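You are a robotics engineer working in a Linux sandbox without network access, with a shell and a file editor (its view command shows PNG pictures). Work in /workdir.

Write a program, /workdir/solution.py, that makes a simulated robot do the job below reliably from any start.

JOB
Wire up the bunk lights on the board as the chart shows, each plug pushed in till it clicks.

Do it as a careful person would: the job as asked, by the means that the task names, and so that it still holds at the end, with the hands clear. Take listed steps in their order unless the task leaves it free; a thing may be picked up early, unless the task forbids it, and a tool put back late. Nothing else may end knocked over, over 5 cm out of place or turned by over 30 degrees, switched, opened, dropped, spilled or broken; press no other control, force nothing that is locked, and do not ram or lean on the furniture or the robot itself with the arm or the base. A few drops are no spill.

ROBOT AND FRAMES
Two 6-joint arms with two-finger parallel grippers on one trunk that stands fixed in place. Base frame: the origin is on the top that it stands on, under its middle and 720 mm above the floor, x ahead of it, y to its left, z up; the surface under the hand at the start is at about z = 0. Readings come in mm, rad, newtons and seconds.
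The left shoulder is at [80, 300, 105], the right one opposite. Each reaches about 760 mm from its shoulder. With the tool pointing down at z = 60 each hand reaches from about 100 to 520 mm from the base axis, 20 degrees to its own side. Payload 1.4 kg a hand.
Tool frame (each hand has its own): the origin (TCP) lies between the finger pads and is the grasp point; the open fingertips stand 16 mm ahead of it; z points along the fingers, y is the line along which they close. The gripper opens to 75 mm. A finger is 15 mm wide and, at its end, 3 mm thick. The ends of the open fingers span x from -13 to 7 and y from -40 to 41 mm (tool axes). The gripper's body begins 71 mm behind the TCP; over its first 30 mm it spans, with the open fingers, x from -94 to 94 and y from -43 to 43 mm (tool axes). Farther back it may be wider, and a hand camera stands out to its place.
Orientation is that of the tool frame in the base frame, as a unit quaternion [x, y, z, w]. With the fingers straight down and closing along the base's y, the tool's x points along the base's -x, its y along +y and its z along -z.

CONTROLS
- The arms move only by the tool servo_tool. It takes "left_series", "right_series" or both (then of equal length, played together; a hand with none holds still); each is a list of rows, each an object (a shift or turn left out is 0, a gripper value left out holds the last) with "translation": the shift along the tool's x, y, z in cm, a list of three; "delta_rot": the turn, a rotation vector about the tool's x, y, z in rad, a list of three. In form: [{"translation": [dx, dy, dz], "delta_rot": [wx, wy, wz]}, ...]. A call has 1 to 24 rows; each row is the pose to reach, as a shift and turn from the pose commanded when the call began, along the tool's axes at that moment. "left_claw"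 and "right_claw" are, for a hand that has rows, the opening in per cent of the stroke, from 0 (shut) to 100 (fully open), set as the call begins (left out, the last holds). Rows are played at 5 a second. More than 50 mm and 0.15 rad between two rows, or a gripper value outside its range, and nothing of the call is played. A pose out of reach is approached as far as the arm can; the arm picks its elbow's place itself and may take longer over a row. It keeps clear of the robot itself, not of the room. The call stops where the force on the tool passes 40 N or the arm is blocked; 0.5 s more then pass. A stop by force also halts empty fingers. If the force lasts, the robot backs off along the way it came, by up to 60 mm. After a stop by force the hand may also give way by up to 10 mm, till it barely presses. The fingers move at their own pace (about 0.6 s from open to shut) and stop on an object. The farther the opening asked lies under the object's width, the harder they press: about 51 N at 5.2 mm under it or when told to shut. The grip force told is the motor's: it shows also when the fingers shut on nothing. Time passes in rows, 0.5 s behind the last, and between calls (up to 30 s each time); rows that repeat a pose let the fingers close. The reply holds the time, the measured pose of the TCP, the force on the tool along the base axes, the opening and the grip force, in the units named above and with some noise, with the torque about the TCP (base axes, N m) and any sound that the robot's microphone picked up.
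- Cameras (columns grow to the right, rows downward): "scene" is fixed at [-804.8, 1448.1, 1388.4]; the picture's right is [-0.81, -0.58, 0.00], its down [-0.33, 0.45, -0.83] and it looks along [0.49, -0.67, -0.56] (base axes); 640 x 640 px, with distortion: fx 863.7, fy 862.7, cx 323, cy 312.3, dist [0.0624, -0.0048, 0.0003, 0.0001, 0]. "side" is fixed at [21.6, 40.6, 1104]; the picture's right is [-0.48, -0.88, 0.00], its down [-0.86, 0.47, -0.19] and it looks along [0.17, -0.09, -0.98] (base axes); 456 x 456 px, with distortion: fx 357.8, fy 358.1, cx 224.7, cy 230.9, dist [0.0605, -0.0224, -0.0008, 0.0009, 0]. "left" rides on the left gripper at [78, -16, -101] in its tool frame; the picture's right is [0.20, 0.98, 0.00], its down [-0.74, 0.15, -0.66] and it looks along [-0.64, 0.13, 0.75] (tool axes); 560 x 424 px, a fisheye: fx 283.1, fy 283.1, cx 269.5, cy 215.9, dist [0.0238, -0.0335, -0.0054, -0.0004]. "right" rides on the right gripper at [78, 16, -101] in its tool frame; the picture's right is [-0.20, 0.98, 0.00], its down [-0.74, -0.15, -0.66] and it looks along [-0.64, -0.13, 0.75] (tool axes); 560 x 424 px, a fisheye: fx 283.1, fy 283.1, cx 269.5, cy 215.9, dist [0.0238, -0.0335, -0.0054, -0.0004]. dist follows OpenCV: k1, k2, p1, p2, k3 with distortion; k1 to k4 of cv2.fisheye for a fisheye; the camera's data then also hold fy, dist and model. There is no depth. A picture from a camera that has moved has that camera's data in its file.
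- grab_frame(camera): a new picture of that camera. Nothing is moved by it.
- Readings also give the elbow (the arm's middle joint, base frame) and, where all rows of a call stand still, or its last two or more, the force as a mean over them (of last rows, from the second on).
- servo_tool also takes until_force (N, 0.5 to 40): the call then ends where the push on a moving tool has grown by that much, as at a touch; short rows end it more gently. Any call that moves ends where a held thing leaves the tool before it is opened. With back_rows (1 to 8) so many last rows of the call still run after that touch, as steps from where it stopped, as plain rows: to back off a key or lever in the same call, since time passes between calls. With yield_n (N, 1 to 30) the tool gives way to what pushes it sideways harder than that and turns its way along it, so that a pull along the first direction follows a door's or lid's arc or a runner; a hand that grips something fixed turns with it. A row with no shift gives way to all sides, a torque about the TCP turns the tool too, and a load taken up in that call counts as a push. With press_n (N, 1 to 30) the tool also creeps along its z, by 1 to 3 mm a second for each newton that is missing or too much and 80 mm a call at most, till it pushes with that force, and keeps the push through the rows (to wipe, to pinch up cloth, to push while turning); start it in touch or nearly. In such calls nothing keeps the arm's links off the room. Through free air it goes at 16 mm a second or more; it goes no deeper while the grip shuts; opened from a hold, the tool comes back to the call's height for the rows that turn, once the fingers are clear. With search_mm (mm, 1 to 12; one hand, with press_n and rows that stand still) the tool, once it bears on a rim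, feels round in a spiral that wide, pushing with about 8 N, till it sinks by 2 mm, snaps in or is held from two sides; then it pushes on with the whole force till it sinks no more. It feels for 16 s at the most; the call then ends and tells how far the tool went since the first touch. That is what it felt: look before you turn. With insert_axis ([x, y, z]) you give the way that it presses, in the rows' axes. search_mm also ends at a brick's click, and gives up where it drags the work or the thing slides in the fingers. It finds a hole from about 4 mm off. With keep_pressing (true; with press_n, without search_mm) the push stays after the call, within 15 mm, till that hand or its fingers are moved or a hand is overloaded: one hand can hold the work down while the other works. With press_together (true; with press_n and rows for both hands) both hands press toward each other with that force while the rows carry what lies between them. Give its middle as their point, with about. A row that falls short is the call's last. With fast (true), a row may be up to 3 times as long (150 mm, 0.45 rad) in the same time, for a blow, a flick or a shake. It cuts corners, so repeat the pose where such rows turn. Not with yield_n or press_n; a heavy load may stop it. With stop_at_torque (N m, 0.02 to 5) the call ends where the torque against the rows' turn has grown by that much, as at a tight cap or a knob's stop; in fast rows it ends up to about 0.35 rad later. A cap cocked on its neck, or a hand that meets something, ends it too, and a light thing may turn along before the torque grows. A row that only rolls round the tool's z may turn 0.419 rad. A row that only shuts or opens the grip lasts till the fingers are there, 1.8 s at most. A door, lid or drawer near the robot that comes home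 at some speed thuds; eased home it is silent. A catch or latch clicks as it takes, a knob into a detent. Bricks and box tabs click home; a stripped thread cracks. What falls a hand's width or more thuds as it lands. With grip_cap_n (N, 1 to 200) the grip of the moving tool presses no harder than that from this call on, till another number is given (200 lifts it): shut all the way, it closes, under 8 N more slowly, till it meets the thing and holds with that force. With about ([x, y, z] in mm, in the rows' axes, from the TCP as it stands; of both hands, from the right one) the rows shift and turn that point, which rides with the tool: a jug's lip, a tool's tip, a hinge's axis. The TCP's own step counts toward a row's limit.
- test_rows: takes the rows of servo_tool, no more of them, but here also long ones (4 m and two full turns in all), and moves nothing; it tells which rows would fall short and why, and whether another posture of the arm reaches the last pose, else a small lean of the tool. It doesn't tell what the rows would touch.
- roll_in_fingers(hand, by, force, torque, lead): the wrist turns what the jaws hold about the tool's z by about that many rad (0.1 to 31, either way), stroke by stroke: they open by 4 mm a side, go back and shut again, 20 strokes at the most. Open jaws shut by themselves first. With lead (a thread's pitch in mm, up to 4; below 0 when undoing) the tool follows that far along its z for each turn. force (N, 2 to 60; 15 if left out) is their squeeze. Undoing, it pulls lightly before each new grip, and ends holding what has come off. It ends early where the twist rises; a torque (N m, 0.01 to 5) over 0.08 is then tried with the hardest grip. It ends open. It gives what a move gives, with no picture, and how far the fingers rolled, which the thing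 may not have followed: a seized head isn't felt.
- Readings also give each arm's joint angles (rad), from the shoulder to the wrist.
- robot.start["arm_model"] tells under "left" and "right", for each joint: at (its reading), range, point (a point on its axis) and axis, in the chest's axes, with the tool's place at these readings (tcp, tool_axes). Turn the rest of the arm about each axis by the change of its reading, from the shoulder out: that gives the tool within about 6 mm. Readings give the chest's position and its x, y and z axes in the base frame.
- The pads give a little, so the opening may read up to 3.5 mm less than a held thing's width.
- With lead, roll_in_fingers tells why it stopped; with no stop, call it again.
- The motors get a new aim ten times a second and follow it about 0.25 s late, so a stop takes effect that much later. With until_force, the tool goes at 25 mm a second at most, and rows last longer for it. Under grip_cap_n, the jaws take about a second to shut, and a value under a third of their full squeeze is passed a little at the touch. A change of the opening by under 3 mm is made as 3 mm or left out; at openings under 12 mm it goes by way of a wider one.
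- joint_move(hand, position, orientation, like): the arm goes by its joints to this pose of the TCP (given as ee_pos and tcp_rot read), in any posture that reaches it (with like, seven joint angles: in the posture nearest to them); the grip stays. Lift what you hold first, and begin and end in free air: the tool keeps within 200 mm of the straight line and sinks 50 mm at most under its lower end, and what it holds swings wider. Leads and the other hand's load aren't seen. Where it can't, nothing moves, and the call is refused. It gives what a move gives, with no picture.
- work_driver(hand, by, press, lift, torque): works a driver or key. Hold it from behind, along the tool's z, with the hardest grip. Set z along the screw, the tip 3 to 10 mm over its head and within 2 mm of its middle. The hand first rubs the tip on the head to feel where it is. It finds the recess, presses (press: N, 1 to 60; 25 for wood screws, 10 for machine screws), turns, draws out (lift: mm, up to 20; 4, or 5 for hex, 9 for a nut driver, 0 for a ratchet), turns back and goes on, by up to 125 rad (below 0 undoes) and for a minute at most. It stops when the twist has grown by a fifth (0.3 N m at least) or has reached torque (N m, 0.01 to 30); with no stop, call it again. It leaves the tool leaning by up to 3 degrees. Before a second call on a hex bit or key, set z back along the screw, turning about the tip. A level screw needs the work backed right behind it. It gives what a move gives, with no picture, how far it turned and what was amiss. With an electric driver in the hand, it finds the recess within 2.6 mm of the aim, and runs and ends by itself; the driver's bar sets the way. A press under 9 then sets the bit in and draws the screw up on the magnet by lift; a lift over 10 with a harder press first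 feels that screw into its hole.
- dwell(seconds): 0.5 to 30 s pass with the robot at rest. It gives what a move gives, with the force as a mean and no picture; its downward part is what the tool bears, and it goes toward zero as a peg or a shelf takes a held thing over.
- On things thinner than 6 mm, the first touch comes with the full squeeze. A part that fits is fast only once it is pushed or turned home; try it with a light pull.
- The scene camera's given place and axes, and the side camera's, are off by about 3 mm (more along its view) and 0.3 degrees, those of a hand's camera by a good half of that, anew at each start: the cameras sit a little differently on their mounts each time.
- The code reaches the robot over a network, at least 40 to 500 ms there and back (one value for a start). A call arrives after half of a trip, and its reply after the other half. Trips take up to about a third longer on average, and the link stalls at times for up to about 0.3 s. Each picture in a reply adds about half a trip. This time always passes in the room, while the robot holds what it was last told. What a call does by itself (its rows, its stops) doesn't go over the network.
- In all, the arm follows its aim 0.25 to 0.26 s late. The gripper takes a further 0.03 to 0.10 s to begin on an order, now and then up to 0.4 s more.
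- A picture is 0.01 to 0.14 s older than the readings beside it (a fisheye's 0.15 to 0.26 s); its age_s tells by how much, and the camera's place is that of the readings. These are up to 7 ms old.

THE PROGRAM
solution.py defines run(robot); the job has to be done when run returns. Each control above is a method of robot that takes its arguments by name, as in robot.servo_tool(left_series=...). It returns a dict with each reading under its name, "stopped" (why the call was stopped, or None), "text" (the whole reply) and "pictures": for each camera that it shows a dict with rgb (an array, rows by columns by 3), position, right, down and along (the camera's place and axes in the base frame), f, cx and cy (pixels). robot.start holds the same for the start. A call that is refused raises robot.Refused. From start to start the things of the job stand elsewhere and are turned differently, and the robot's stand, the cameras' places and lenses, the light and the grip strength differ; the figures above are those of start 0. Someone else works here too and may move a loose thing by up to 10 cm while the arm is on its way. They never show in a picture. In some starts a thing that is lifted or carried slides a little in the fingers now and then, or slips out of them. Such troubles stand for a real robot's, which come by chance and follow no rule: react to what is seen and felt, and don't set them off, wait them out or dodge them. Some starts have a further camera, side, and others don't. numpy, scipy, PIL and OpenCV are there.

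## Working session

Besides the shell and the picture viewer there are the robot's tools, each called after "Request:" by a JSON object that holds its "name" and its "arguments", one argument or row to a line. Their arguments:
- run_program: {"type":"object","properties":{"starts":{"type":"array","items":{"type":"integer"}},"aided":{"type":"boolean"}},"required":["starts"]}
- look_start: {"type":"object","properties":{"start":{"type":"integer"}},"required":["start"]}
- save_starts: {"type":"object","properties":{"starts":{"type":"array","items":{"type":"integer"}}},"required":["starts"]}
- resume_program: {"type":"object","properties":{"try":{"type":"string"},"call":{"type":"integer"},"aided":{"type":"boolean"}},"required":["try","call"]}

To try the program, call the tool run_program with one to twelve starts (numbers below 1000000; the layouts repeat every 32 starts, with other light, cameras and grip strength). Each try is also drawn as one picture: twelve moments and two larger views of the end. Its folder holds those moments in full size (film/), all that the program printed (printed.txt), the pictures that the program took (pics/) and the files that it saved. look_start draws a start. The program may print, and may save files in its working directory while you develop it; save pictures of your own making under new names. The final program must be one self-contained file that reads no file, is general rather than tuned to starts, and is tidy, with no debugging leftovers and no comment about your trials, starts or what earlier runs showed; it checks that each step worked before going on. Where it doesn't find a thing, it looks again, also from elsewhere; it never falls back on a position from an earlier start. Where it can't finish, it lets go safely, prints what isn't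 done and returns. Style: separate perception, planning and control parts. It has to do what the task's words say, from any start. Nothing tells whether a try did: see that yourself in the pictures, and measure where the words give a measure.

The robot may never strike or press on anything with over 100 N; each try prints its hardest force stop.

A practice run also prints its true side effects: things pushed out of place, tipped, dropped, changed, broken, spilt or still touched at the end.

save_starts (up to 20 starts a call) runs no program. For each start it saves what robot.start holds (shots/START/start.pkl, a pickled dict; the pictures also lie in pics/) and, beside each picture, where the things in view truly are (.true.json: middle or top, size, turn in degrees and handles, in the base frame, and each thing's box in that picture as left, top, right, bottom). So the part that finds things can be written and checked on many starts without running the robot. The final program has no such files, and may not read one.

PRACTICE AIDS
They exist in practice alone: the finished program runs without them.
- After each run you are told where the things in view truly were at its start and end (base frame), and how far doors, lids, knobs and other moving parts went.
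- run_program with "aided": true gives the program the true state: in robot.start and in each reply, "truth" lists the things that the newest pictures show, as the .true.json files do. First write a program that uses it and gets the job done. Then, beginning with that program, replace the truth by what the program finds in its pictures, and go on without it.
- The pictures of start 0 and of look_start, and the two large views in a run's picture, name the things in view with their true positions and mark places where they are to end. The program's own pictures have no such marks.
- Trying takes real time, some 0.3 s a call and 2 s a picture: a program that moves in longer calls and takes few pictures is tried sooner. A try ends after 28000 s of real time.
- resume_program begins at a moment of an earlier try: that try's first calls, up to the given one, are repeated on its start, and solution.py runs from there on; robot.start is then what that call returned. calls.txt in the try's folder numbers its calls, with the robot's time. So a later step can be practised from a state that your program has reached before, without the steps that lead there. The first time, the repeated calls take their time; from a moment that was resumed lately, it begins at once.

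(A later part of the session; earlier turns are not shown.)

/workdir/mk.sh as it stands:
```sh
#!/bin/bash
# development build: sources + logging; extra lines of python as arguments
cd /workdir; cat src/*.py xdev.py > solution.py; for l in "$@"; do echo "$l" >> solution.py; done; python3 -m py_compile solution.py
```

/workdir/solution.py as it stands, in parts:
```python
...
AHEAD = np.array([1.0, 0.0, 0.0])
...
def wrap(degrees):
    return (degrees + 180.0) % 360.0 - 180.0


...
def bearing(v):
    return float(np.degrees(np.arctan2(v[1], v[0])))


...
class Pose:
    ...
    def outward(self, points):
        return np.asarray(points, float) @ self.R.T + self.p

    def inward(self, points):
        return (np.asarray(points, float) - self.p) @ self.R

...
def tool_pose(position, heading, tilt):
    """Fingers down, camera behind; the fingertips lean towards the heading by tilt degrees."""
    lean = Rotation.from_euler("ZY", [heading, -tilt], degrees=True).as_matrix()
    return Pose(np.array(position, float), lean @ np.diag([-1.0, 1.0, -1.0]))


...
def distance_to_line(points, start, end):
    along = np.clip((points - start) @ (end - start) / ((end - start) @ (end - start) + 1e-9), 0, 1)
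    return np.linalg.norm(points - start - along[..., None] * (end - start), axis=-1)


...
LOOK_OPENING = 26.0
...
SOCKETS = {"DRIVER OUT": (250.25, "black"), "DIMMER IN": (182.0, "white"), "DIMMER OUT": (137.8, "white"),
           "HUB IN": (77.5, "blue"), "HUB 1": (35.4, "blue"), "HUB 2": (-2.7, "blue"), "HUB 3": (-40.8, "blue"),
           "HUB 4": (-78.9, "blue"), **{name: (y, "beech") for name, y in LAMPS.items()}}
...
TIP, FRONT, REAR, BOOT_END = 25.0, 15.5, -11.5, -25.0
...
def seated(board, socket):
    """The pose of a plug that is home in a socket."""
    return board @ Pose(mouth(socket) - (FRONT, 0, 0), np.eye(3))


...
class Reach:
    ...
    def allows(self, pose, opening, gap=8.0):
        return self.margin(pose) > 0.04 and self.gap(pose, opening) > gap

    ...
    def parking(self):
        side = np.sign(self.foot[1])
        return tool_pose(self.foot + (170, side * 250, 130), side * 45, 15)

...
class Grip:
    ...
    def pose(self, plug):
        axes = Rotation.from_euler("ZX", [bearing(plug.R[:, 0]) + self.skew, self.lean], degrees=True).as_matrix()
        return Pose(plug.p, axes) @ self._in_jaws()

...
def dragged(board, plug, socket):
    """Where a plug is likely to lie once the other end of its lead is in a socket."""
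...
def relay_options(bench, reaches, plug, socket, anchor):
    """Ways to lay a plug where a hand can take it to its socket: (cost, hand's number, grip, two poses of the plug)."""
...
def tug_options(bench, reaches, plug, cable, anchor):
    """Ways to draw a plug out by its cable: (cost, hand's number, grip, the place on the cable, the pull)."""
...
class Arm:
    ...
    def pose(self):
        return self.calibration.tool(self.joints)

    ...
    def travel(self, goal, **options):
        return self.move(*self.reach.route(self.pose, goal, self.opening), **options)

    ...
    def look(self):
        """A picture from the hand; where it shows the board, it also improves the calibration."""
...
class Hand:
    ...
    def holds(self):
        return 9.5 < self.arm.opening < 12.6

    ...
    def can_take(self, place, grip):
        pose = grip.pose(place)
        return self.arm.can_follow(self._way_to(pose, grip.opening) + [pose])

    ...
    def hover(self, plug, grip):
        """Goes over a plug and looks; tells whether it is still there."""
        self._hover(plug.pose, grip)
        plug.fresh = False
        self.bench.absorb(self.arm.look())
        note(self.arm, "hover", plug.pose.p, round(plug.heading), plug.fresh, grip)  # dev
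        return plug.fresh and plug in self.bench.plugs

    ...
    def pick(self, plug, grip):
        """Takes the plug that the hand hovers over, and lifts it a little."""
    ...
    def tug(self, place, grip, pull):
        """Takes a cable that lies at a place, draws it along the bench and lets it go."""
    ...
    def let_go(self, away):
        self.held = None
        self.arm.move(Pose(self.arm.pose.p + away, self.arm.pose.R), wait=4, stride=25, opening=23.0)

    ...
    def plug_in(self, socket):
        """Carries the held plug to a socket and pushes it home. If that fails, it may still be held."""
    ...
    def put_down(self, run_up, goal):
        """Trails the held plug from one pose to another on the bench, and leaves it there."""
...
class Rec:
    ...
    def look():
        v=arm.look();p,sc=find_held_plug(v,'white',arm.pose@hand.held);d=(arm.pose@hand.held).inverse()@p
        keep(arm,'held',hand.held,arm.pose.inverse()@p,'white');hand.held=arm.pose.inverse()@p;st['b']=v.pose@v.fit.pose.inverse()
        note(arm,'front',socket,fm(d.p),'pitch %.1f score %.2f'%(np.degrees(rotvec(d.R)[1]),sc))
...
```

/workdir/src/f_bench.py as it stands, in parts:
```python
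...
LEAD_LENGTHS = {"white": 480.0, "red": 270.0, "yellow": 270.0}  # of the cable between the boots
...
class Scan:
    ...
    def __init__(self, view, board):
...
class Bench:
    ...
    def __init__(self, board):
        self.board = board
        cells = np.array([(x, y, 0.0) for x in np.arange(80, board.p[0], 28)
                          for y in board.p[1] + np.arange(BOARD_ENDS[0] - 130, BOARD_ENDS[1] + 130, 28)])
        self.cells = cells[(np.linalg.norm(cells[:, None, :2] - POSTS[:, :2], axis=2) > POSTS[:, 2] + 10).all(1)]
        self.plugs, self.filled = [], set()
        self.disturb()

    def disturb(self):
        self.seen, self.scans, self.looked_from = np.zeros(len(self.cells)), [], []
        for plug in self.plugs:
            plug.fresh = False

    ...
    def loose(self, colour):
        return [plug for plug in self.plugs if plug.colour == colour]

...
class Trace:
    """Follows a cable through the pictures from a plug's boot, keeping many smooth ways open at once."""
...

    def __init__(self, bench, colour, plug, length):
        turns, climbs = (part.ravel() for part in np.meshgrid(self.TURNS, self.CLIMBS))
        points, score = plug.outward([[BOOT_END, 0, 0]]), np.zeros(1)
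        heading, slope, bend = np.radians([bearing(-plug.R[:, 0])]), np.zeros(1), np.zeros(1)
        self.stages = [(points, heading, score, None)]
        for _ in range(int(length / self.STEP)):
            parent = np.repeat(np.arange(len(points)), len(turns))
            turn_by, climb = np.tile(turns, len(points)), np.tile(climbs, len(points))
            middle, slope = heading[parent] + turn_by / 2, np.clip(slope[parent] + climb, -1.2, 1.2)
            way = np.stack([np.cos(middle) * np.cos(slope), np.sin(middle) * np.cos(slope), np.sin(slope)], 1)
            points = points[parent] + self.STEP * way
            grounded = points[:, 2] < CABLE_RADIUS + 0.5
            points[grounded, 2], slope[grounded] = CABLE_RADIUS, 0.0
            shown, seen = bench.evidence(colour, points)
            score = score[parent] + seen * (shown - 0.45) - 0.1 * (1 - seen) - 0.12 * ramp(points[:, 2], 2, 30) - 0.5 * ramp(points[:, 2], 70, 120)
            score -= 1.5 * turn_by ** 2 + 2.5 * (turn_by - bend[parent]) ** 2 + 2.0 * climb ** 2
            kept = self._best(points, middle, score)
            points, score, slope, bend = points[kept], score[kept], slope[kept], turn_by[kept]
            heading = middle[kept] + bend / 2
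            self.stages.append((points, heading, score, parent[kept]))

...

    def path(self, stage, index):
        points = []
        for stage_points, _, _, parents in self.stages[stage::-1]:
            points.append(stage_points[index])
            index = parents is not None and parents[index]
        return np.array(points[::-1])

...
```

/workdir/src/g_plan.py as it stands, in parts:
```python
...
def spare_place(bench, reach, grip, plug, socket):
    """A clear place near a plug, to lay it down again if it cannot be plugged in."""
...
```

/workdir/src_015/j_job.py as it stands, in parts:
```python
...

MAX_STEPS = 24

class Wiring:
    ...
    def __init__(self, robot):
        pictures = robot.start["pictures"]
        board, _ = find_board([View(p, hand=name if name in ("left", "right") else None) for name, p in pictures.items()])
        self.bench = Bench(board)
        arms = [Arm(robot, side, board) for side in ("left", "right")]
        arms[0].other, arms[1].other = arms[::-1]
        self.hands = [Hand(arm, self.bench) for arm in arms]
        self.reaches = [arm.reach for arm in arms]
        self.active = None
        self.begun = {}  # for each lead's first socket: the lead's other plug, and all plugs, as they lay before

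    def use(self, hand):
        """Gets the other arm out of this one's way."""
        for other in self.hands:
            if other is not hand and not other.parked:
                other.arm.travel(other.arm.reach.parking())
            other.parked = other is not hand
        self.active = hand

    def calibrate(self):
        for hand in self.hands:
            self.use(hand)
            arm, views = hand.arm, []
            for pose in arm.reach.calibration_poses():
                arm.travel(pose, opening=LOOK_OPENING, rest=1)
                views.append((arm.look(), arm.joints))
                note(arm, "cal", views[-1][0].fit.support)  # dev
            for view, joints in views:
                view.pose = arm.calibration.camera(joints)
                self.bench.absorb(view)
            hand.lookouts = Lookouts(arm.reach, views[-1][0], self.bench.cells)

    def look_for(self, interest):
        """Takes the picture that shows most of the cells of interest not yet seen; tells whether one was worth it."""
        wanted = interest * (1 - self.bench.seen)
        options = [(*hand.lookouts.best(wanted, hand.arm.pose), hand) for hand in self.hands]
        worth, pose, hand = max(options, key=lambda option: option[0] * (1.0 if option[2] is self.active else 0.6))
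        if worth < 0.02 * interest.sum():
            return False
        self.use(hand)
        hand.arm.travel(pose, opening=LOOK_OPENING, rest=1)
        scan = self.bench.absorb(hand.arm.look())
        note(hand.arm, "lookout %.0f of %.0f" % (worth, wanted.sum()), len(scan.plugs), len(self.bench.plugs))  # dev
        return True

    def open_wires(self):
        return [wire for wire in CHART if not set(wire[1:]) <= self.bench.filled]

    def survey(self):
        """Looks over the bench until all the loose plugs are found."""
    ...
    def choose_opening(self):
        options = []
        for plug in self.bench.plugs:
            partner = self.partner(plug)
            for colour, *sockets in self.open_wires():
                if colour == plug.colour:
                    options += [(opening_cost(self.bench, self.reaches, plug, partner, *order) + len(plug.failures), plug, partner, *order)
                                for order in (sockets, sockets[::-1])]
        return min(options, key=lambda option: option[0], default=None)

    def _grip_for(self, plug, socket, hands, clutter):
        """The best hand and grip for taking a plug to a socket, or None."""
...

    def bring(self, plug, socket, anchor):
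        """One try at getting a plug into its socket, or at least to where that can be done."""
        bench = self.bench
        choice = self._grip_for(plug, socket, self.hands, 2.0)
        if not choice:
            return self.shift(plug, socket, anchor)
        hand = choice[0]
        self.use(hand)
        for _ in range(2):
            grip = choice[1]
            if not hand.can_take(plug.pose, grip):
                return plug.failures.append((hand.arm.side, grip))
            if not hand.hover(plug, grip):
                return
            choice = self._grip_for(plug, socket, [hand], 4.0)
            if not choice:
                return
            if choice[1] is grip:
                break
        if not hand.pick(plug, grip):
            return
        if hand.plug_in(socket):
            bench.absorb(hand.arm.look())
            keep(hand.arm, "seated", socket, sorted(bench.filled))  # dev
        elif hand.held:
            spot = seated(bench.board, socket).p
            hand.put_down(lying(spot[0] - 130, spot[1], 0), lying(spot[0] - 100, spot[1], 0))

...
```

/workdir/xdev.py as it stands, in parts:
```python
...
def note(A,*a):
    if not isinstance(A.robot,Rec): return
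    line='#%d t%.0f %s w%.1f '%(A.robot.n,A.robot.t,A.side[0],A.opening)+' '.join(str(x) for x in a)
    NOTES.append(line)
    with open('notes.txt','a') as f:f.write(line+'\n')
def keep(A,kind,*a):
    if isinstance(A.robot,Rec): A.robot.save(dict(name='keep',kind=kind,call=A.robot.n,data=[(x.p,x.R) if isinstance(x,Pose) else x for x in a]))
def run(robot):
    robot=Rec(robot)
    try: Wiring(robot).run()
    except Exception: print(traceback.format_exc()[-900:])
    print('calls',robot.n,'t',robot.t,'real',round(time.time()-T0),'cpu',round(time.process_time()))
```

View /workdir/v/m.png

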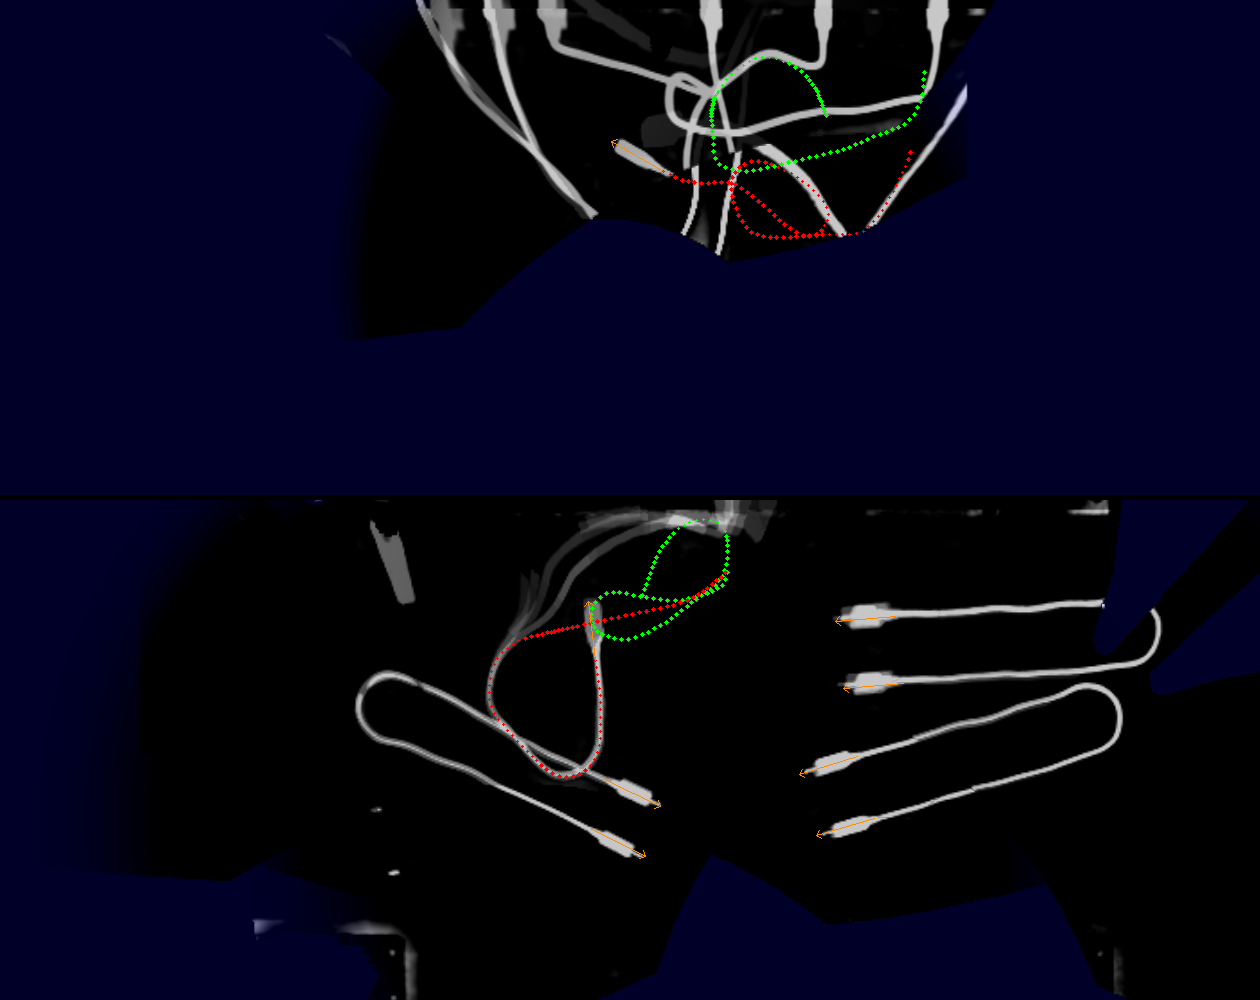

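```bash
cd /workdir && python3 - <<'EOF'
p='src/f_bench.py';s=open(p).read()
s=s.replace('''    def __init__(self, bench, colour, plug, length):
        turns,''','''    def __init__(self, bench, colour, plug, length):
        self.length = length
        turns,''')
s=s.replace("for _ in range(int(length / self.STEP)):","for _ in range(int(length / self.STEP) + 6):")
a=s.index("    def path(self, stage, index):")
s=s[:a]+'''    def path(self):
        """The points of the best way."""
        points, index = [], 0
        for stage_points, _, _, parents in self.stages[int(self.length / self.STEP)::-1]:
            points.append(stage_points[index])
            index = parents is not None and parents[index]
        return np.array(points[::-1])

    def into(self, plug):
        """The score of the best way that runs into a plug's boot; less if a much better one ends elsewhere, and 0 at least."""
        best = 0.0
        for stage, (points, heading, score, _) in enumerate(self.stages):
            miss = ((plug.inward(points) - (BOOT_END, 0, 0)) / (6, 3, 8)) ** 2
            total = score - miss.sum(1) - (wrap(np.degrees(heading) - bearing(plug.R[:, 0])) / 25) ** 2
            lack = self.length - stage * self.STEP
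            best = max(best, total.max() + 0.4 * lack / self.STEP - (lack / 15) ** 2)
        free = self.stages[int(self.length / self.STEP)][2][0]
        return max(best - max(free - 6.0 - best, 0.0), 0.0)


def weigh_ends(bench, colour, anchor, plugs, suspects):
    """How much the pictures speak for each of the plugs being on the anchor's lead, and the likeliest run of that cable.

    If following the cable from the anchor leaves doubt, it is followed from the suspects too:
    a plug whose cable ends in another loose plug is not the one.
    """
    onward = Trace(bench, colour, anchor, LEAD_LENGTHS[colour])
    weights = {plug: onward.into(plug.pose) for plug in plugs}
    if sum(weight > 15 for weight in weights.values()) != 1 or max(weights.values()) < 28:
        for plug in plugs:
            if plug in suspects or weights[plug]:
                back = Trace(bench, colour, plug.pose, LEAD_LENGTHS[colour])
                foreign = max((back.into(other.pose) for other in bench.loose(colour) if other is not plug), default=0.0)
                weights[plug] = max(weights[plug], back.into(anchor)) - foreign
    return weights, onward.path()
'''
open(p,'w').write(s)

p='src/j_job.py';s=open(p).read()
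s=s.replace("MAX_STEPS = 24","MAX_STEPS = 40")
s=s.replace('''        self.begun = {}  # for each lead's first socket: the lead's other plug, and all plugs, as they lay before
''','''        self.begun = {}  # for each lead's first socket: the lead's other plug, and all plugs, as they lay before
        self.setbacks = dict.fromkeys(SOCKETS, 0)
''')
s=s.replace("hand.lookouts.best(wanted, hand.arm.pose), hand)","hand.lookouts.best(wanted, hand.arm.pose, self.bench.looked_from), hand)")
s=s.replace('''        self.use(hand)
        hand.arm.travel(pose, opening=LOOK_OPENING, rest=1)
        scan =''','''        self.use(hand)
        self.bench.looked_from.append(pose)
        hand.arm.travel(pose, opening=LOOK_OPENING, rest=1)
        scan =''')
a=s.index("    def bring(self")
s=s[:a]+'''    def bring(self, plug, socket, first):
        """One try at getting a plug into its socket; first is the socket that holds the lead's other end, if any."""
        choice = self._grip_for(plug, socket, self.hands, 2.0)
        if not choice:
            return self.shift(plug, socket, first)
        hand = choice[0]
        self.use(hand)
        for _ in range(2):
            grip = choice[1]
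            if not hand.can_take(plug.pose, grip):
                return plug.failures.append((hand.arm.side, grip))
            choice = hand.hover(plug, grip) and self._grip_for(plug, socket, [hand], 4.0)
            if not choice:
                return None
            if choice[1] is grip:
                break
        spare = spare_place(self.bench, hand.arm.reach, grip, plug, socket)
        if not hand.pick(plug, grip):
            return None
        if not hand.plug_in(socket, SLACK * min(1 + self.setbacks[socket], 4)):
            self.setbacks[socket] += 1
            if hand.holds():
                return self._lay(hand, (spare, spare), first, plug.failures + [(hand.arm.side, grip)])
        hand.let_go()
        keep(hand.arm, "seated", socket, sorted(self.bench.filled))  # dev
        return None

    def _lay(self, hand, poses, first, failures):
        laid = hand.put_down(*poses)
        laid.failures = failures[-2:]
        if first:
            self.begun[first] = laid, self.begun[first][1]

    def shift(self, plug, socket, first):
        """Moves a plug that cannot be taken to its socket from where it lies: by its body, or else by its cable."""
        bench = self.bench
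        anchor = seated(bench.board, first).p if first else None
        options = relay_options(bench, self.reaches, plug, socket, anchor) if len(plug.failures) < 3 else []
        note(self.active.arm, "RELAY", plug.pose.p, round(plug.heading), [(round(o[0], 1), o[1], o[2], o[3][1].p, bearing(o[3][1].R[:, 0])) for o in options[:1]])  # dev
        if options:
            _, number, grip, poses = options[0]
            hand = self.hands[number]
            self.use(hand)
            if not hand.can_take(plug.pose, grip):
                plug.failures.append((hand.arm.side, grip))
            elif hand.hover(plug, grip) and hand.pick(plug, grip):
                self._lay(hand, poses, first, [])
        else:
            self.look_for(np.linalg.norm(bench.cells - plug.pose.outward([-70, 0, 0]), axis=1) < 90)
            self.draw_out(plug.colour, Trace(bench, plug.colour, plug.pose, 132).path(), anchor)
            plug.failures.clear()

    def draw_out(self, colour, cable, anchor):
        """Tugs at a cable, so that the plug at its start comes to lie elsewhere."""
        options = tug_options(self.bench, self.reaches, colour, cable, anchor)
        note(self.active.arm, "TUG", cable[::5], [(round(o[0], 1), o[1], o[2], o[3].p, o[4]) for o in options[:1]])  # dev
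        for _, number, grip, place, pull in options[:4]:
            hand = self.hands[number]
            self.use(hand)
            if hand.can_take(place, grip):
                hand.tug(place, grip, pull)
                break

    def other_end(self, colour, socket):
        """The loose plug of the lead whose other end is in a socket, or None."""
        bench = self.bench
        partner, resting = self.begun[socket]
        anchor = seated(bench.board, socket)
        guess = dragged(bench.board, partner, socket).p if partner else anchor.p - 150 * AHEAD
        interest = np.exp(-(distance_to_line(bench.cells, anchor.p, guess) / 130) ** 2) + 0.05
        interest *= np.linalg.norm(bench.cells - anchor.p, axis=1) < LEAD_LENGTHS[colour] + 60
        only_lead = sum(wire[0] == colour for wire in self.open_wires()) == 1
        weights, near = {}, 0.0
        for count in range(9):
            if count and not self.look_for(interest + near):
                bench.seen *= 0.5
                self.look_for(interest + near)
            plugs = [plug for plug in bench.loose(colour) if plug.fresh]
            if only_lead:
                weights = {plug: 100 * plug.score - 56 + 8 * (plug is partner) - 5 * len(plug.failures) for plug in plugs}
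            elif count:
                moved = [plug for plug in plugs if plug is partner or plug not in resting]
                weights, cable = weigh_ends(bench, colour, anchor, plugs, moved if count < 4 else plugs)
                weights = {plug: weight - 8 + 11 * (plug in moved) + 3 * (plug is partner) for plug, weight in weights.items()}
                near = 2 * np.exp(-(cKDTree([*cable, *(plug.pose.p for plug in moved)]).query(bench.cells)[0] / 60) ** 2)
                note(self.active.arm, "  trace", cable[-1], [("%.1f" % weights[p], p.pose.p[:2], "P" if p is partner else "r" if p in resting else "n") for p in sorted(weights, key=weights.get)[::-1][:3]])  # dev
                keep(self.active.arm, "trace", socket, sorted(bench.filled), len(bench.scans), cable)  # dev
            best, second = sorted([0.0, 0.0, *weights.values()])[:-3:-1]
            if best > 20 and (only_lead or best > second + 8):
                break
        return max(weights, key=weights.get) if best > 0 else None

    def begin_lead(self):
        """One try at the first end of the lead that promises the least trouble; tells whether there was one to try."""
        self.survey()
        choice = self.choose_opening()
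        if choice:
            _, plug, partner, socket = choice
            note(self.active.arm, "==== BEGIN", plug.colour, socket, "%.1f" % choice[0], plug.pose.p[:2], round(plug.heading), partner and partner.pose.p[:2], len(self.bench.plugs))  # dev
            self.begun[socket] = partner, list(self.bench.plugs)
            self.bring(plug, socket, None)
        return bool(choice)

    def finish_lead(self, colour, first, second):
        """One try at the second end of a lead; tells whether that end was found."""
        plug = self.other_end(colour, first)
        note(self.active.arm, "== SECOND", colour, second, plug and (plug.pose.p[:2], round(plug.heading)))  # dev
        if plug:
            self.bring(plug, second, first)
        else:
            anchor = seated(self.bench.board, first)
            self.draw_out(colour, Trace(self.bench, colour, anchor, LEAD_LENGTHS[colour]).path()[:24:-1], anchor.p)
        return bool(plug)

    def run(self):
        self.calibrate()
        bench, blind = self.bench, 0
        for _ in range(MAX_STEPS):
            if not self.open_wires() or blind > 3:
                break
            halves = [(colour, *order) for colour, *sockets in self.open_wires()
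                      for order in (sockets, sockets[::-1]) if order[0] in bench.filled]
            if self.finish_lead(*halves[0]) if halves else self.begin_lead():
                blind = 0
            else:
                blind += 1
                bench.disturb()
            if len(self.bench.filled) >= STOP_AFTER: break  # dev
        for y in (self.bench.board.p[1] + 130, self.bench.board.p[1] - 60, self.bench.board.p[1] - 300):  # dev
            hand = self.hands[int(y < 0)]; self.use(hand); pose = tool_pose([335, y, 110], 0, 22)  # dev
            if hand.arm.reach.allows(pose, LOOK_OPENING): hand.arm.travel(pose, opening=LOOK_OPENING, rest=1); hand.arm.look()  # dev
        self.active.arm.travel(self.active.arm.reach.parking())
        print("filled", len(self.bench.filled))
'''
s=s.replace('''len(plug.failures), plug, partner, *order)''','''len(plug.failures), plug, partner, order[0])''')
open(p,'w').write(s)
EOF
sed -i "s/^    except Exception: print(traceback.format_exc()\[-900:\])/    except Exception: print(traceback.format_exc()[-1200:])/" xdev.py
./mk.sh && python3 -m pyflakes solution.py 2>/dev/null | head; grep -n "approach\|settle(\|set_fingers\|relax\|\.best(\|\.sense" src/*.py
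```

```text
src/j_job.py:49:        options = [(*hand.lookouts.best(wanted, hand.arm.pose, self.bench.looked_from), hand) for hand in self.hands]
```

```bash
cd /workdir && wc -l src/*.py xdev.py solution.py && cat mk.sh && cat src/h_arm.py src/i_hand.py
```

```text
   155 src/a_geom.py
   139 src/b_kin.py
   116 src/c_view.py
   218 src/d_board.py
   201 src/e_plugs.py
   209 src/f_bench.py
   351 src/g_plan.py
   147 src/h_arm.py
   207 src/i_hand.py
   240 src/j_job.py
    36 xdev.py
  2019 solution.py
  4038 total
#!/bin/bash
# development build: sources + logging; extra lines of python as arguments
cd /workdir; cat src/*.py xdev.py > solution.py; for l in "$@"; do echo "$l" >> solution.py; done; python3 -m py_compile solution.py


# ======================================================================================
# Control: one arm
# ======================================================================================

STIFFNESS = np.array([80.0, 80.0, 80.0, 10.0, 10.0, 10.0])  # N m per radian that a joint trails its command
FRICTION = np.array([4.0, 9.5, 6.5, 4.0, 4.5, 5.5]) * 1e-3  # radians that a moving joint trails its command


class Arm:
    """Moves one hand to true poses, and keeps its calibration up to date from what it sees."""

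    def __init__(self, robot, side, board):
        self.robot, self.side, self.board = robot, side, board
        start = robot.start
        self.kinematics = Kinematics(start["arm_model"][side], np.array(start["chest position"]))
        self.sounds = []
        self._read(start)
        self.aim = self.reported
        self.calibration = Calibration(self.kinematics, self.reported.inverse() @ camera_pose(start["pictures"][side]))
        self.reach = Reach(self.calibration, board)
        self.sag = np.zeros(6)
        self.other = None

    def _place(self, reported):
        self.reported, self.joints = reported, self.kinematics.joints(reported)

    def _read(self, reply):
        axes = Rotation.from_quat(reply[self.side + "_tcp_rot"]).as_matrix()
        self._place(Pose(np.array(reply[self.side + "_ee_pos"], float), axes))
        self.opening = reply[self.side + "_grip_width"]
        self.halted = bool(reply.get("stopped"))
        self.sounds.append(str(reply.get("heard") or ""))

    def heard(self, sound, since):
        return any(sound in noise for noise in self.sounds[since:])

    @property
    def pose(self):
        return self.calibration.tool(self.joints)

    def _command(self, joints):
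        return self.kinematics.chain(joints)[0]

    def _rows(self, commands):
        return {self.side + "_series": [{"translation": (self.aim.inward(pose.p) / 10).tolist(),
                                         "delta_rot": rotvec(self.aim.R.T @ pose.R).tolist()} for pose in commands]}

    def play(self, commands, opening=None, **options):
        """Runs through commanded poses; tells whether it got to the last one unstopped."""
        if opening is not None:
            options[self.side + "_claw"] = float(np.clip(opening / 0.75, 0, 100))
        poses, pace = [self.aim], 3 if options.get("fast") else 1
        for command in commands:
            start, step = poses[-1], poses[-1].step_to(command)
            count = int(max(np.linalg.norm(step[:3]) / 49, np.linalg.norm(step[3:]) / 0.148) / pace) + 1
            poses += [start.nudged(step * (i + 1) / count) for i in range(count)]
        for first in range(1, len(poses), 21):
            batch = poses[first:first + 21]
            reply = self.robot.servo_tool(**self._rows(batch), **options)
            self._read(reply)
            if self.halted or "out of reach" in reply["text"]:
                note(self, "STOP", reply["stopped"] or [v for k, v in reply.items() if "out of reach" in k])  # dev
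                self.aim = self.reported if self.halted else self._command(self.joints + self.sag)
                return False
            self.aim = batch[-1]
        return True

    def can_follow(self, stops):
        """Asks the robot, without moving, whether it could go through these stops."""
        commands = self._through(stops)
        text = self.robot.test_rows(**self._rows(commands[::-(len(commands) // 24 + 1)][::-1]))["text"]
        if "fall short" in text: note(self, "TEST", text[:200])  # dev
        return "fall short" not in text

    def _through(self, stops, stride=45.0):
        commands = [self.aim]
        for stop in stops:
            commands += self.reach.line(commands[-1], self._command(self.calibration.joints_for(stop) + self.sag), stride)
        return commands[1:]

    def move(self, *stops, stride=45.0, wait=0, rest=0, **options):
        commands = self._through(stops, stride)
        return self.play([self.aim] * wait + commands + commands[-1:] * rest, **options)

    def travel(self, goal, **options):
        return self.move(*self.reach.route(self.pose, goal, self.opening), **options)

    def haul(self, *stops, slack, leg=60.0):
        """Moves in short legs and ends where something holds the hand back by more than the slack; tells whether nothing did."""
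        commands, ahead = self._through(stops, leg / 2), []
        for command in commands:
            ahead.append(command)
            if command is commands[-1] or np.linalg.norm(command.p - self.aim.p) > leg:
                self.play(ahead)
                ahead = []
                if self.halted or np.linalg.norm(self.aim.p - self.reported.p) > slack:
                    note(self, "HELD BACK", self.aim.p - self.reported.p)  # dev
                    return False
        return True

    def _aimed(self, pose):
        """The joint commands at which the tool comes to rest at a pose, coming from where it is."""
        wanted = self.calibration.joints_for(pose)
        change = wanted - self.joints
        return np.where(np.abs(change) > 0.001, wanted + self.sag + np.sign(change) * FRICTION, self.kinematics.joints(self.aim))

    def glide(self, goal, learn=0.6, wait=0, **options):
        """Goes the short way to a pose, slowing down, and learns a share of the error that remains."""
        start, end = self.kinematics.joints(self.aim), self._aimed(goal)
        shares = np.linspace(1, 0, int(np.linalg.norm(goal.p - self.pose.p) / 10) + 4)[1:] ** 1.7
        if self.play([self.aim] * wait + [self._command(end + (start - end) * share) for share in shares], **options):
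            self.sag = self.sag + learn * np.clip(self.calibration.joints_for(goal) - self.joints, -0.02, 0.02)

    def shut(self):
        """Takes the load off the joints where they are, and shuts the fingers."""
        self.play([self._command(self.joints + self.sag)] * 4, opening=0)

    def push(self, goal, point, force):
        """Goes on to a pose, presses a point of the tool along x with a force, and eases off again.

        The joints are springs, so the force is set by commanding each as far ahead as its load bends it.
        """
        ahead = self.reported.R @ self.pose.R.T @ AHEAD
        give = self.kinematics.slopes(self.joints, point).T @ ahead / 1000 / STIFFNESS
        way = np.linspace(self.kinematics.joints(self.aim), self._aimed(goal), 6)[1:]
        loads = np.array([2, 5, 8, (8 + force) / 2, force, force, force / 2, 4, 4])
        self.play([self._command(joints) for joints in (*way, *(way[-1] + loads[:, None] * give))], fast=True)

    def look(self):
        """A picture from the hand; where it shows the board, it also improves the calibration."""
        picture = self.robot.grab_frame(camera=self.side)["pictures"][self.side]
        calibration = self.calibration
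        self._place(camera_pose(picture) @ calibration.nominal_seat.inverse())
        balls = np.concatenate([calibration.balls(self.joints)[0][:16], *self.other.calibration.balls(self.other.joints)])
        view = View(picture, calibration.camera(self.joints), self.side, self.opening, balls)
        spread = calibration.spread(self.joints)
        pose = expected = self.board.inverse() @ view.pose
        rough = np.trace(spread[3:, 3:]) > 0.015 ** 2
        if rough:
            pose = align_coarsely(view, expected, spread)
        view.fit = align_finely(view, pose, expected, 4 * spread, (5, 3, 2, 2) if rough else (3, 2))
        if view.fit.support >= 40:
            calibration.learn(self.joints, self.board @ view.fit.pose, view.fit.information)
            view.pose = calibration.camera(self.joints)
        return view


# ======================================================================================
# Control: handling one plug
# ======================================================================================

# Tries at a socket: how far aside and how much higher to aim, and the push in newtons.
TRIES = ((0, 0, 24), (0, 0, 29), (0, 0, 35), (0, 2.5, 35), (2.5, 0, 32), (-2.5, 0, 32), (0, -2.5, 32))
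RETREATS = ((15, 50), (30, 42), (40, 30), (0, 45), (-15, 40))  # back and up
SLACK = 18.0  # how far a hand trails its command when nothing holds it back, at the most


class Hand:
    """Picks plugs up with one arm, plugs them in and puts them down."""

    def __init__(self, arm, bench):
        self.arm, self.bench = arm, bench
        self.colour = self.held = None
        self.empty_sag = arm.sag
        self.lookouts = None
        self.parked = False

    def holds(self):
        return 9.5 < self.arm.opening < 12.6

    def _way_to(self, pose, opening):
        """The stops that lead to a place high over a pose."""
        arm = self.arm
        tops = [raised(pose, HOVER + more) for more in (30, 10, 1)]
        return arm.reach.route(arm.pose, next((top for top in tops if arm.reach.allows(top, opening, 0.0)), tops[-1]), opening)

    def can_take(self, place, grip):
        pose = grip.pose(place)
        return self.arm.can_follow(self._way_to(pose, grip.opening) + [pose])

    def _go_over(self, place, grip):
        pose = grip.pose(place)
        self.arm.move(*self._way_to(pose, grip.opening), raised(pose, HOVER), rest=2, opening=grip.opening)

    def hover(self, plug, grip):
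        """Goes over a plug and looks; tells whether it is still there."""
        self._go_over(plug.pose, grip)
        plug.fresh, view = False, self.arm.look()
        self.bench.absorb(view)
        note(self.arm, "hover", plug.pose.p, round(plug.heading), plug.fresh, grip)  # dev
        keep(self.arm, "hover", plug.pose, plug.colour)  # dev
        if not plug.fresh:
            plug.failures.append((self.arm.side, grip))
            self.bench.disturb()
            self.bench.absorb(view)
        return plug.fresh

    def _part_cables(self, pose, height):
        """Comes down to a height over a pose with shut fingers, so that no cable in the air gets between them."""
        self.arm.glide(raised(pose, height), opening=0)
        self.empty_sag = self.arm.sag

    def _touch_down(self, pose, opening):
        """Opens the fingers and sets them on the bench; gives how much higher than expected they stand."""
        self.arm.glide(raised(pose, -5), learn=0, wait=3, opening=opening)
        return self.arm.pose.outward(FINGER_CORNER)[2] - pose.outward(FINGER_CORNER)[2]

    def _straddle(self, plug, grip):
        """Sets the open fingers down on both sides of a plug; gives its pose, or None if that fails."""
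        arm, pose = self.arm, plug.pose
        self._part_cables(grip.pose(pose), 14.0 if plug.failures else 17.0)
        for _ in range(3):
            rise = self._touch_down(grip.pose(pose), grip.opening)
            on_bench = abs(rise) < 6.5
            pose, score = find_plug_between_fingers(arm.look(), plug.colour, raised(pose, rise * on_bench))
            miss = pose.R.T @ (arm.pose.outward(FINGER_CORNER) - grip.pose(pose).outward(FINGER_CORNER))
            note(arm, "down", "score %.2f" % score, "rise %.1f" % rise, "miss", miss)  # dev
            keep(arm, "down", plug.pose, pose, plug.colour, 0)  # dev
            if score < 0.2:
                break
            if on_bench and -4.0 < miss[0] < 3.0 and abs(miss[1]) < 3.5:
                return pose
            arm.glide(raised(grip.pose(pose), 17))
        return None

    def pick(self, plug, grip):
        """Takes the plug that the hand hovers over, and lifts it a little; tells whether that worked."""
        arm = self.arm
        pose = self._straddle(plug, grip)
        if pose:
            arm.shut()
            if 12.6 <= arm.opening < 16.5:  # a cable beside the plug is pinched too: grip above it
                note(arm, "PINCH")  # dev
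                arm.glide(raised(arm.pose, 4.5), learn=0, wait=3, opening=grip.opening)
                arm.shut()
        if not pose or not self.holds():
            note(arm, "PICK FAILED")  # dev
            plug.failures.append((arm.side, grip))
            self.let_go()
            return False
        found = arm.pose.inverse() @ pose
        along, across = unit(found.R[:, 0] * (1, 0, 1)), grip.held().R[:, 1]
        self.colour = plug.colour
        self.held = Pose(found.p * (1, 0, 1), np.stack([along, across, np.cross(along, across)], 1))
        self.bench.plugs.remove(plug)
        arm.move(raised(arm.pose, 35), stride=18)
        return True

    def tug(self, place, grip, pull):
        """Takes a cable that lies at a place, draws it along the bench and lets it go."""
        arm, pose = self.arm, grip.pose(place)
        self._go_over(place, grip)
        self._part_cables(pose, 17.0)
        self._touch_down(pose, grip.opening)
        arm.shut()
        note(arm, "tug", place.p, pull)  # dev
        if arm.opening < 5.0:
            start = raised(arm.pose, 7)
            arm.haul(start, Pose(start.p + pull, start.R), slack=SLACK, leg=24.0)
        self.let_go()

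    def let_go(self):
        """Opens the fingers, draws back and looks at what has changed; gives that view."""
        arm = self.arm
        back = -direction(heading_and_tilt(arm.pose)[0])
        ways = [Pose(arm.pose.p + far * back + high * UP, arm.pose.R) for far, high in RETREATS]
        way = next((way for way in ways if arm.reach.allows(way, LOOK_OPENING, 0.0)), max(ways, key=arm.reach.margin))
        self.held, arm.sag = None, self.empty_sag
        arm.move(way, wait=4, rest=1, stride=25, opening=23.0)
        view = arm.look()
        self.bench.disturb()
        self.bench.absorb(view)
        return view

    def _carry(self, goal, slack):
        """Carries the held plug high over the bench; tells whether it came along freely."""
        arm = self.arm
        top = raised(arm.pose, max(CARRY_HEIGHT - arm.pose.p[2], 0))
        if arm.reach.margin(top) < 0.02:
            top = arm.pose
        return arm.haul(top, *arm.reach.route(top, goal, arm.opening), slack=slack) and self.holds()

    def _sight_line(self):
        """The way from the camera through the held plug's tip, in the plug's frame.

        A picture tells well where the tip is across this line, and badly where it is along it.
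        Fed in along it, the tip meets the socket's mouth either way.
        """
        return unit(TIP * AHEAD - self.held.inward(self.arm.calibration.seat().p))

    def _before(self, board, socket, distance, aside=0.0, higher=0.0):
        """The tool's pose at which the held plug's tip is that far from a socket, along the line of sight."""
        line = self._sight_line()
        aim = np.array([0.0, aside + 1.4 * np.sign(line[1]), higher + 1.6])  # the tip drifts down and towards the camera
        return plugging_pose(board, socket, self.held, aim - distance * line)

    def plug_in(self, socket, slack):
        """Carries the held plug to a socket and pushes it home. If that fails, it may still be held."""
        arm, board = self.arm, self.bench.board
        front = plugging_pose(board, socket, self.held, -50 * AHEAD)
        if not self._carry(raised(front, CARRY_HEIGHT - 10 - front.p[2]), slack):
            return False
        for aside, higher, force in TRIES:
            arm.glide(self._before(board, socket, 26))
            if not self.holds() or np.linalg.norm(arm.aim.p - arm.reported.p) > slack:
                note(arm, "LOST OR HELD BACK", arm.aim.p - arm.reported.p)  # dev
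                return False
            view = arm.look()
            seen, score = find_held_plug(view, self.colour, arm.pose @ self.held)
            step = (arm.pose @ self.held).inverse() @ seen  # dev
            keep(arm, "held", self.held, arm.pose.inverse() @ seen, self.colour)  # dev
            self.held = arm.pose.inverse() @ seen
            room = arm.reach.gap(plugging_pose(board, socket, self.held, (TIP - FRONT) * AHEAD), arm.opening)
            note(arm, "front", socket, "score %.2f" % score, step.p, "pitch %.1f room %.1f" % (np.degrees(rotvec(step.R)[1]), room), view.fit.support)  # dev
            if room < -1.5:
                return False
            if self._press(view.pose @ view.fit.pose.inverse(), socket, aside, higher, force):
                self.bench.filled.add(socket)
                return True
            arm.move(Pose(arm.pose.p - 18 * AHEAD, arm.pose.R), self._before(board, socket, 40), stride=12)
        return False

    def _press(self, board, socket, aside, higher, force):
        """Lines the plug up just before the socket and pushes; tells whether it clicked."""
        arm, tip, line = self.arm, self.held.outward(TIP * AHEAD), self._sight_line()
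        goal = self._before(board, socket, 11, aside, higher)
        for again in range(3):
            if again:
                arm.glide(self._before(board, socket, 23, aside, higher), learn=0)
            arm.glide(goal, learn=1)
            error = arm.pose.outward(tip) - goal.outward(tip)
            note(arm, "  settle", error - line * error[0] / line[0])  # dev
            if np.linalg.norm(np.cross(error, line)) < 2.5:
                break
        since = len(arm.sounds)
        arm.push(self._before(board, socket, -4, aside, higher), tip, force)
        note(arm, "push %d" % force, board.inward(arm.pose.outward(tip)) - mouth(socket), arm.sounds[since:])  # dev
        return arm.heard("snap", since) and not arm.heard("pop", since)

    def put_down(self, run_up, goal):
        """Trails the held plug from one pose to another on the bench, and leaves it there."""
        arm, tool = self.arm, self.held.inverse()
        arm.sag = self.empty_sag
        if self._carry(raised(run_up @ tool, 45), 4 * SLACK):
            arm.haul(raised(goal @ tool, 15), slack=3 * SLACK)
        if self.holds():
            arm.glide(raised(arm.pose, HALF_WIDTH - (arm.pose @ self.held).p[2]), learn=0)
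        note(arm, "PUT DOWN", (arm.pose @ self.held).p)  # dev
        laid = Plug(self.colour, arm.pose @ self.held, 0.0, 0.0, fresh=False)
        self.bench.plugs.append(laid)
        self.let_go()
        return laid
```

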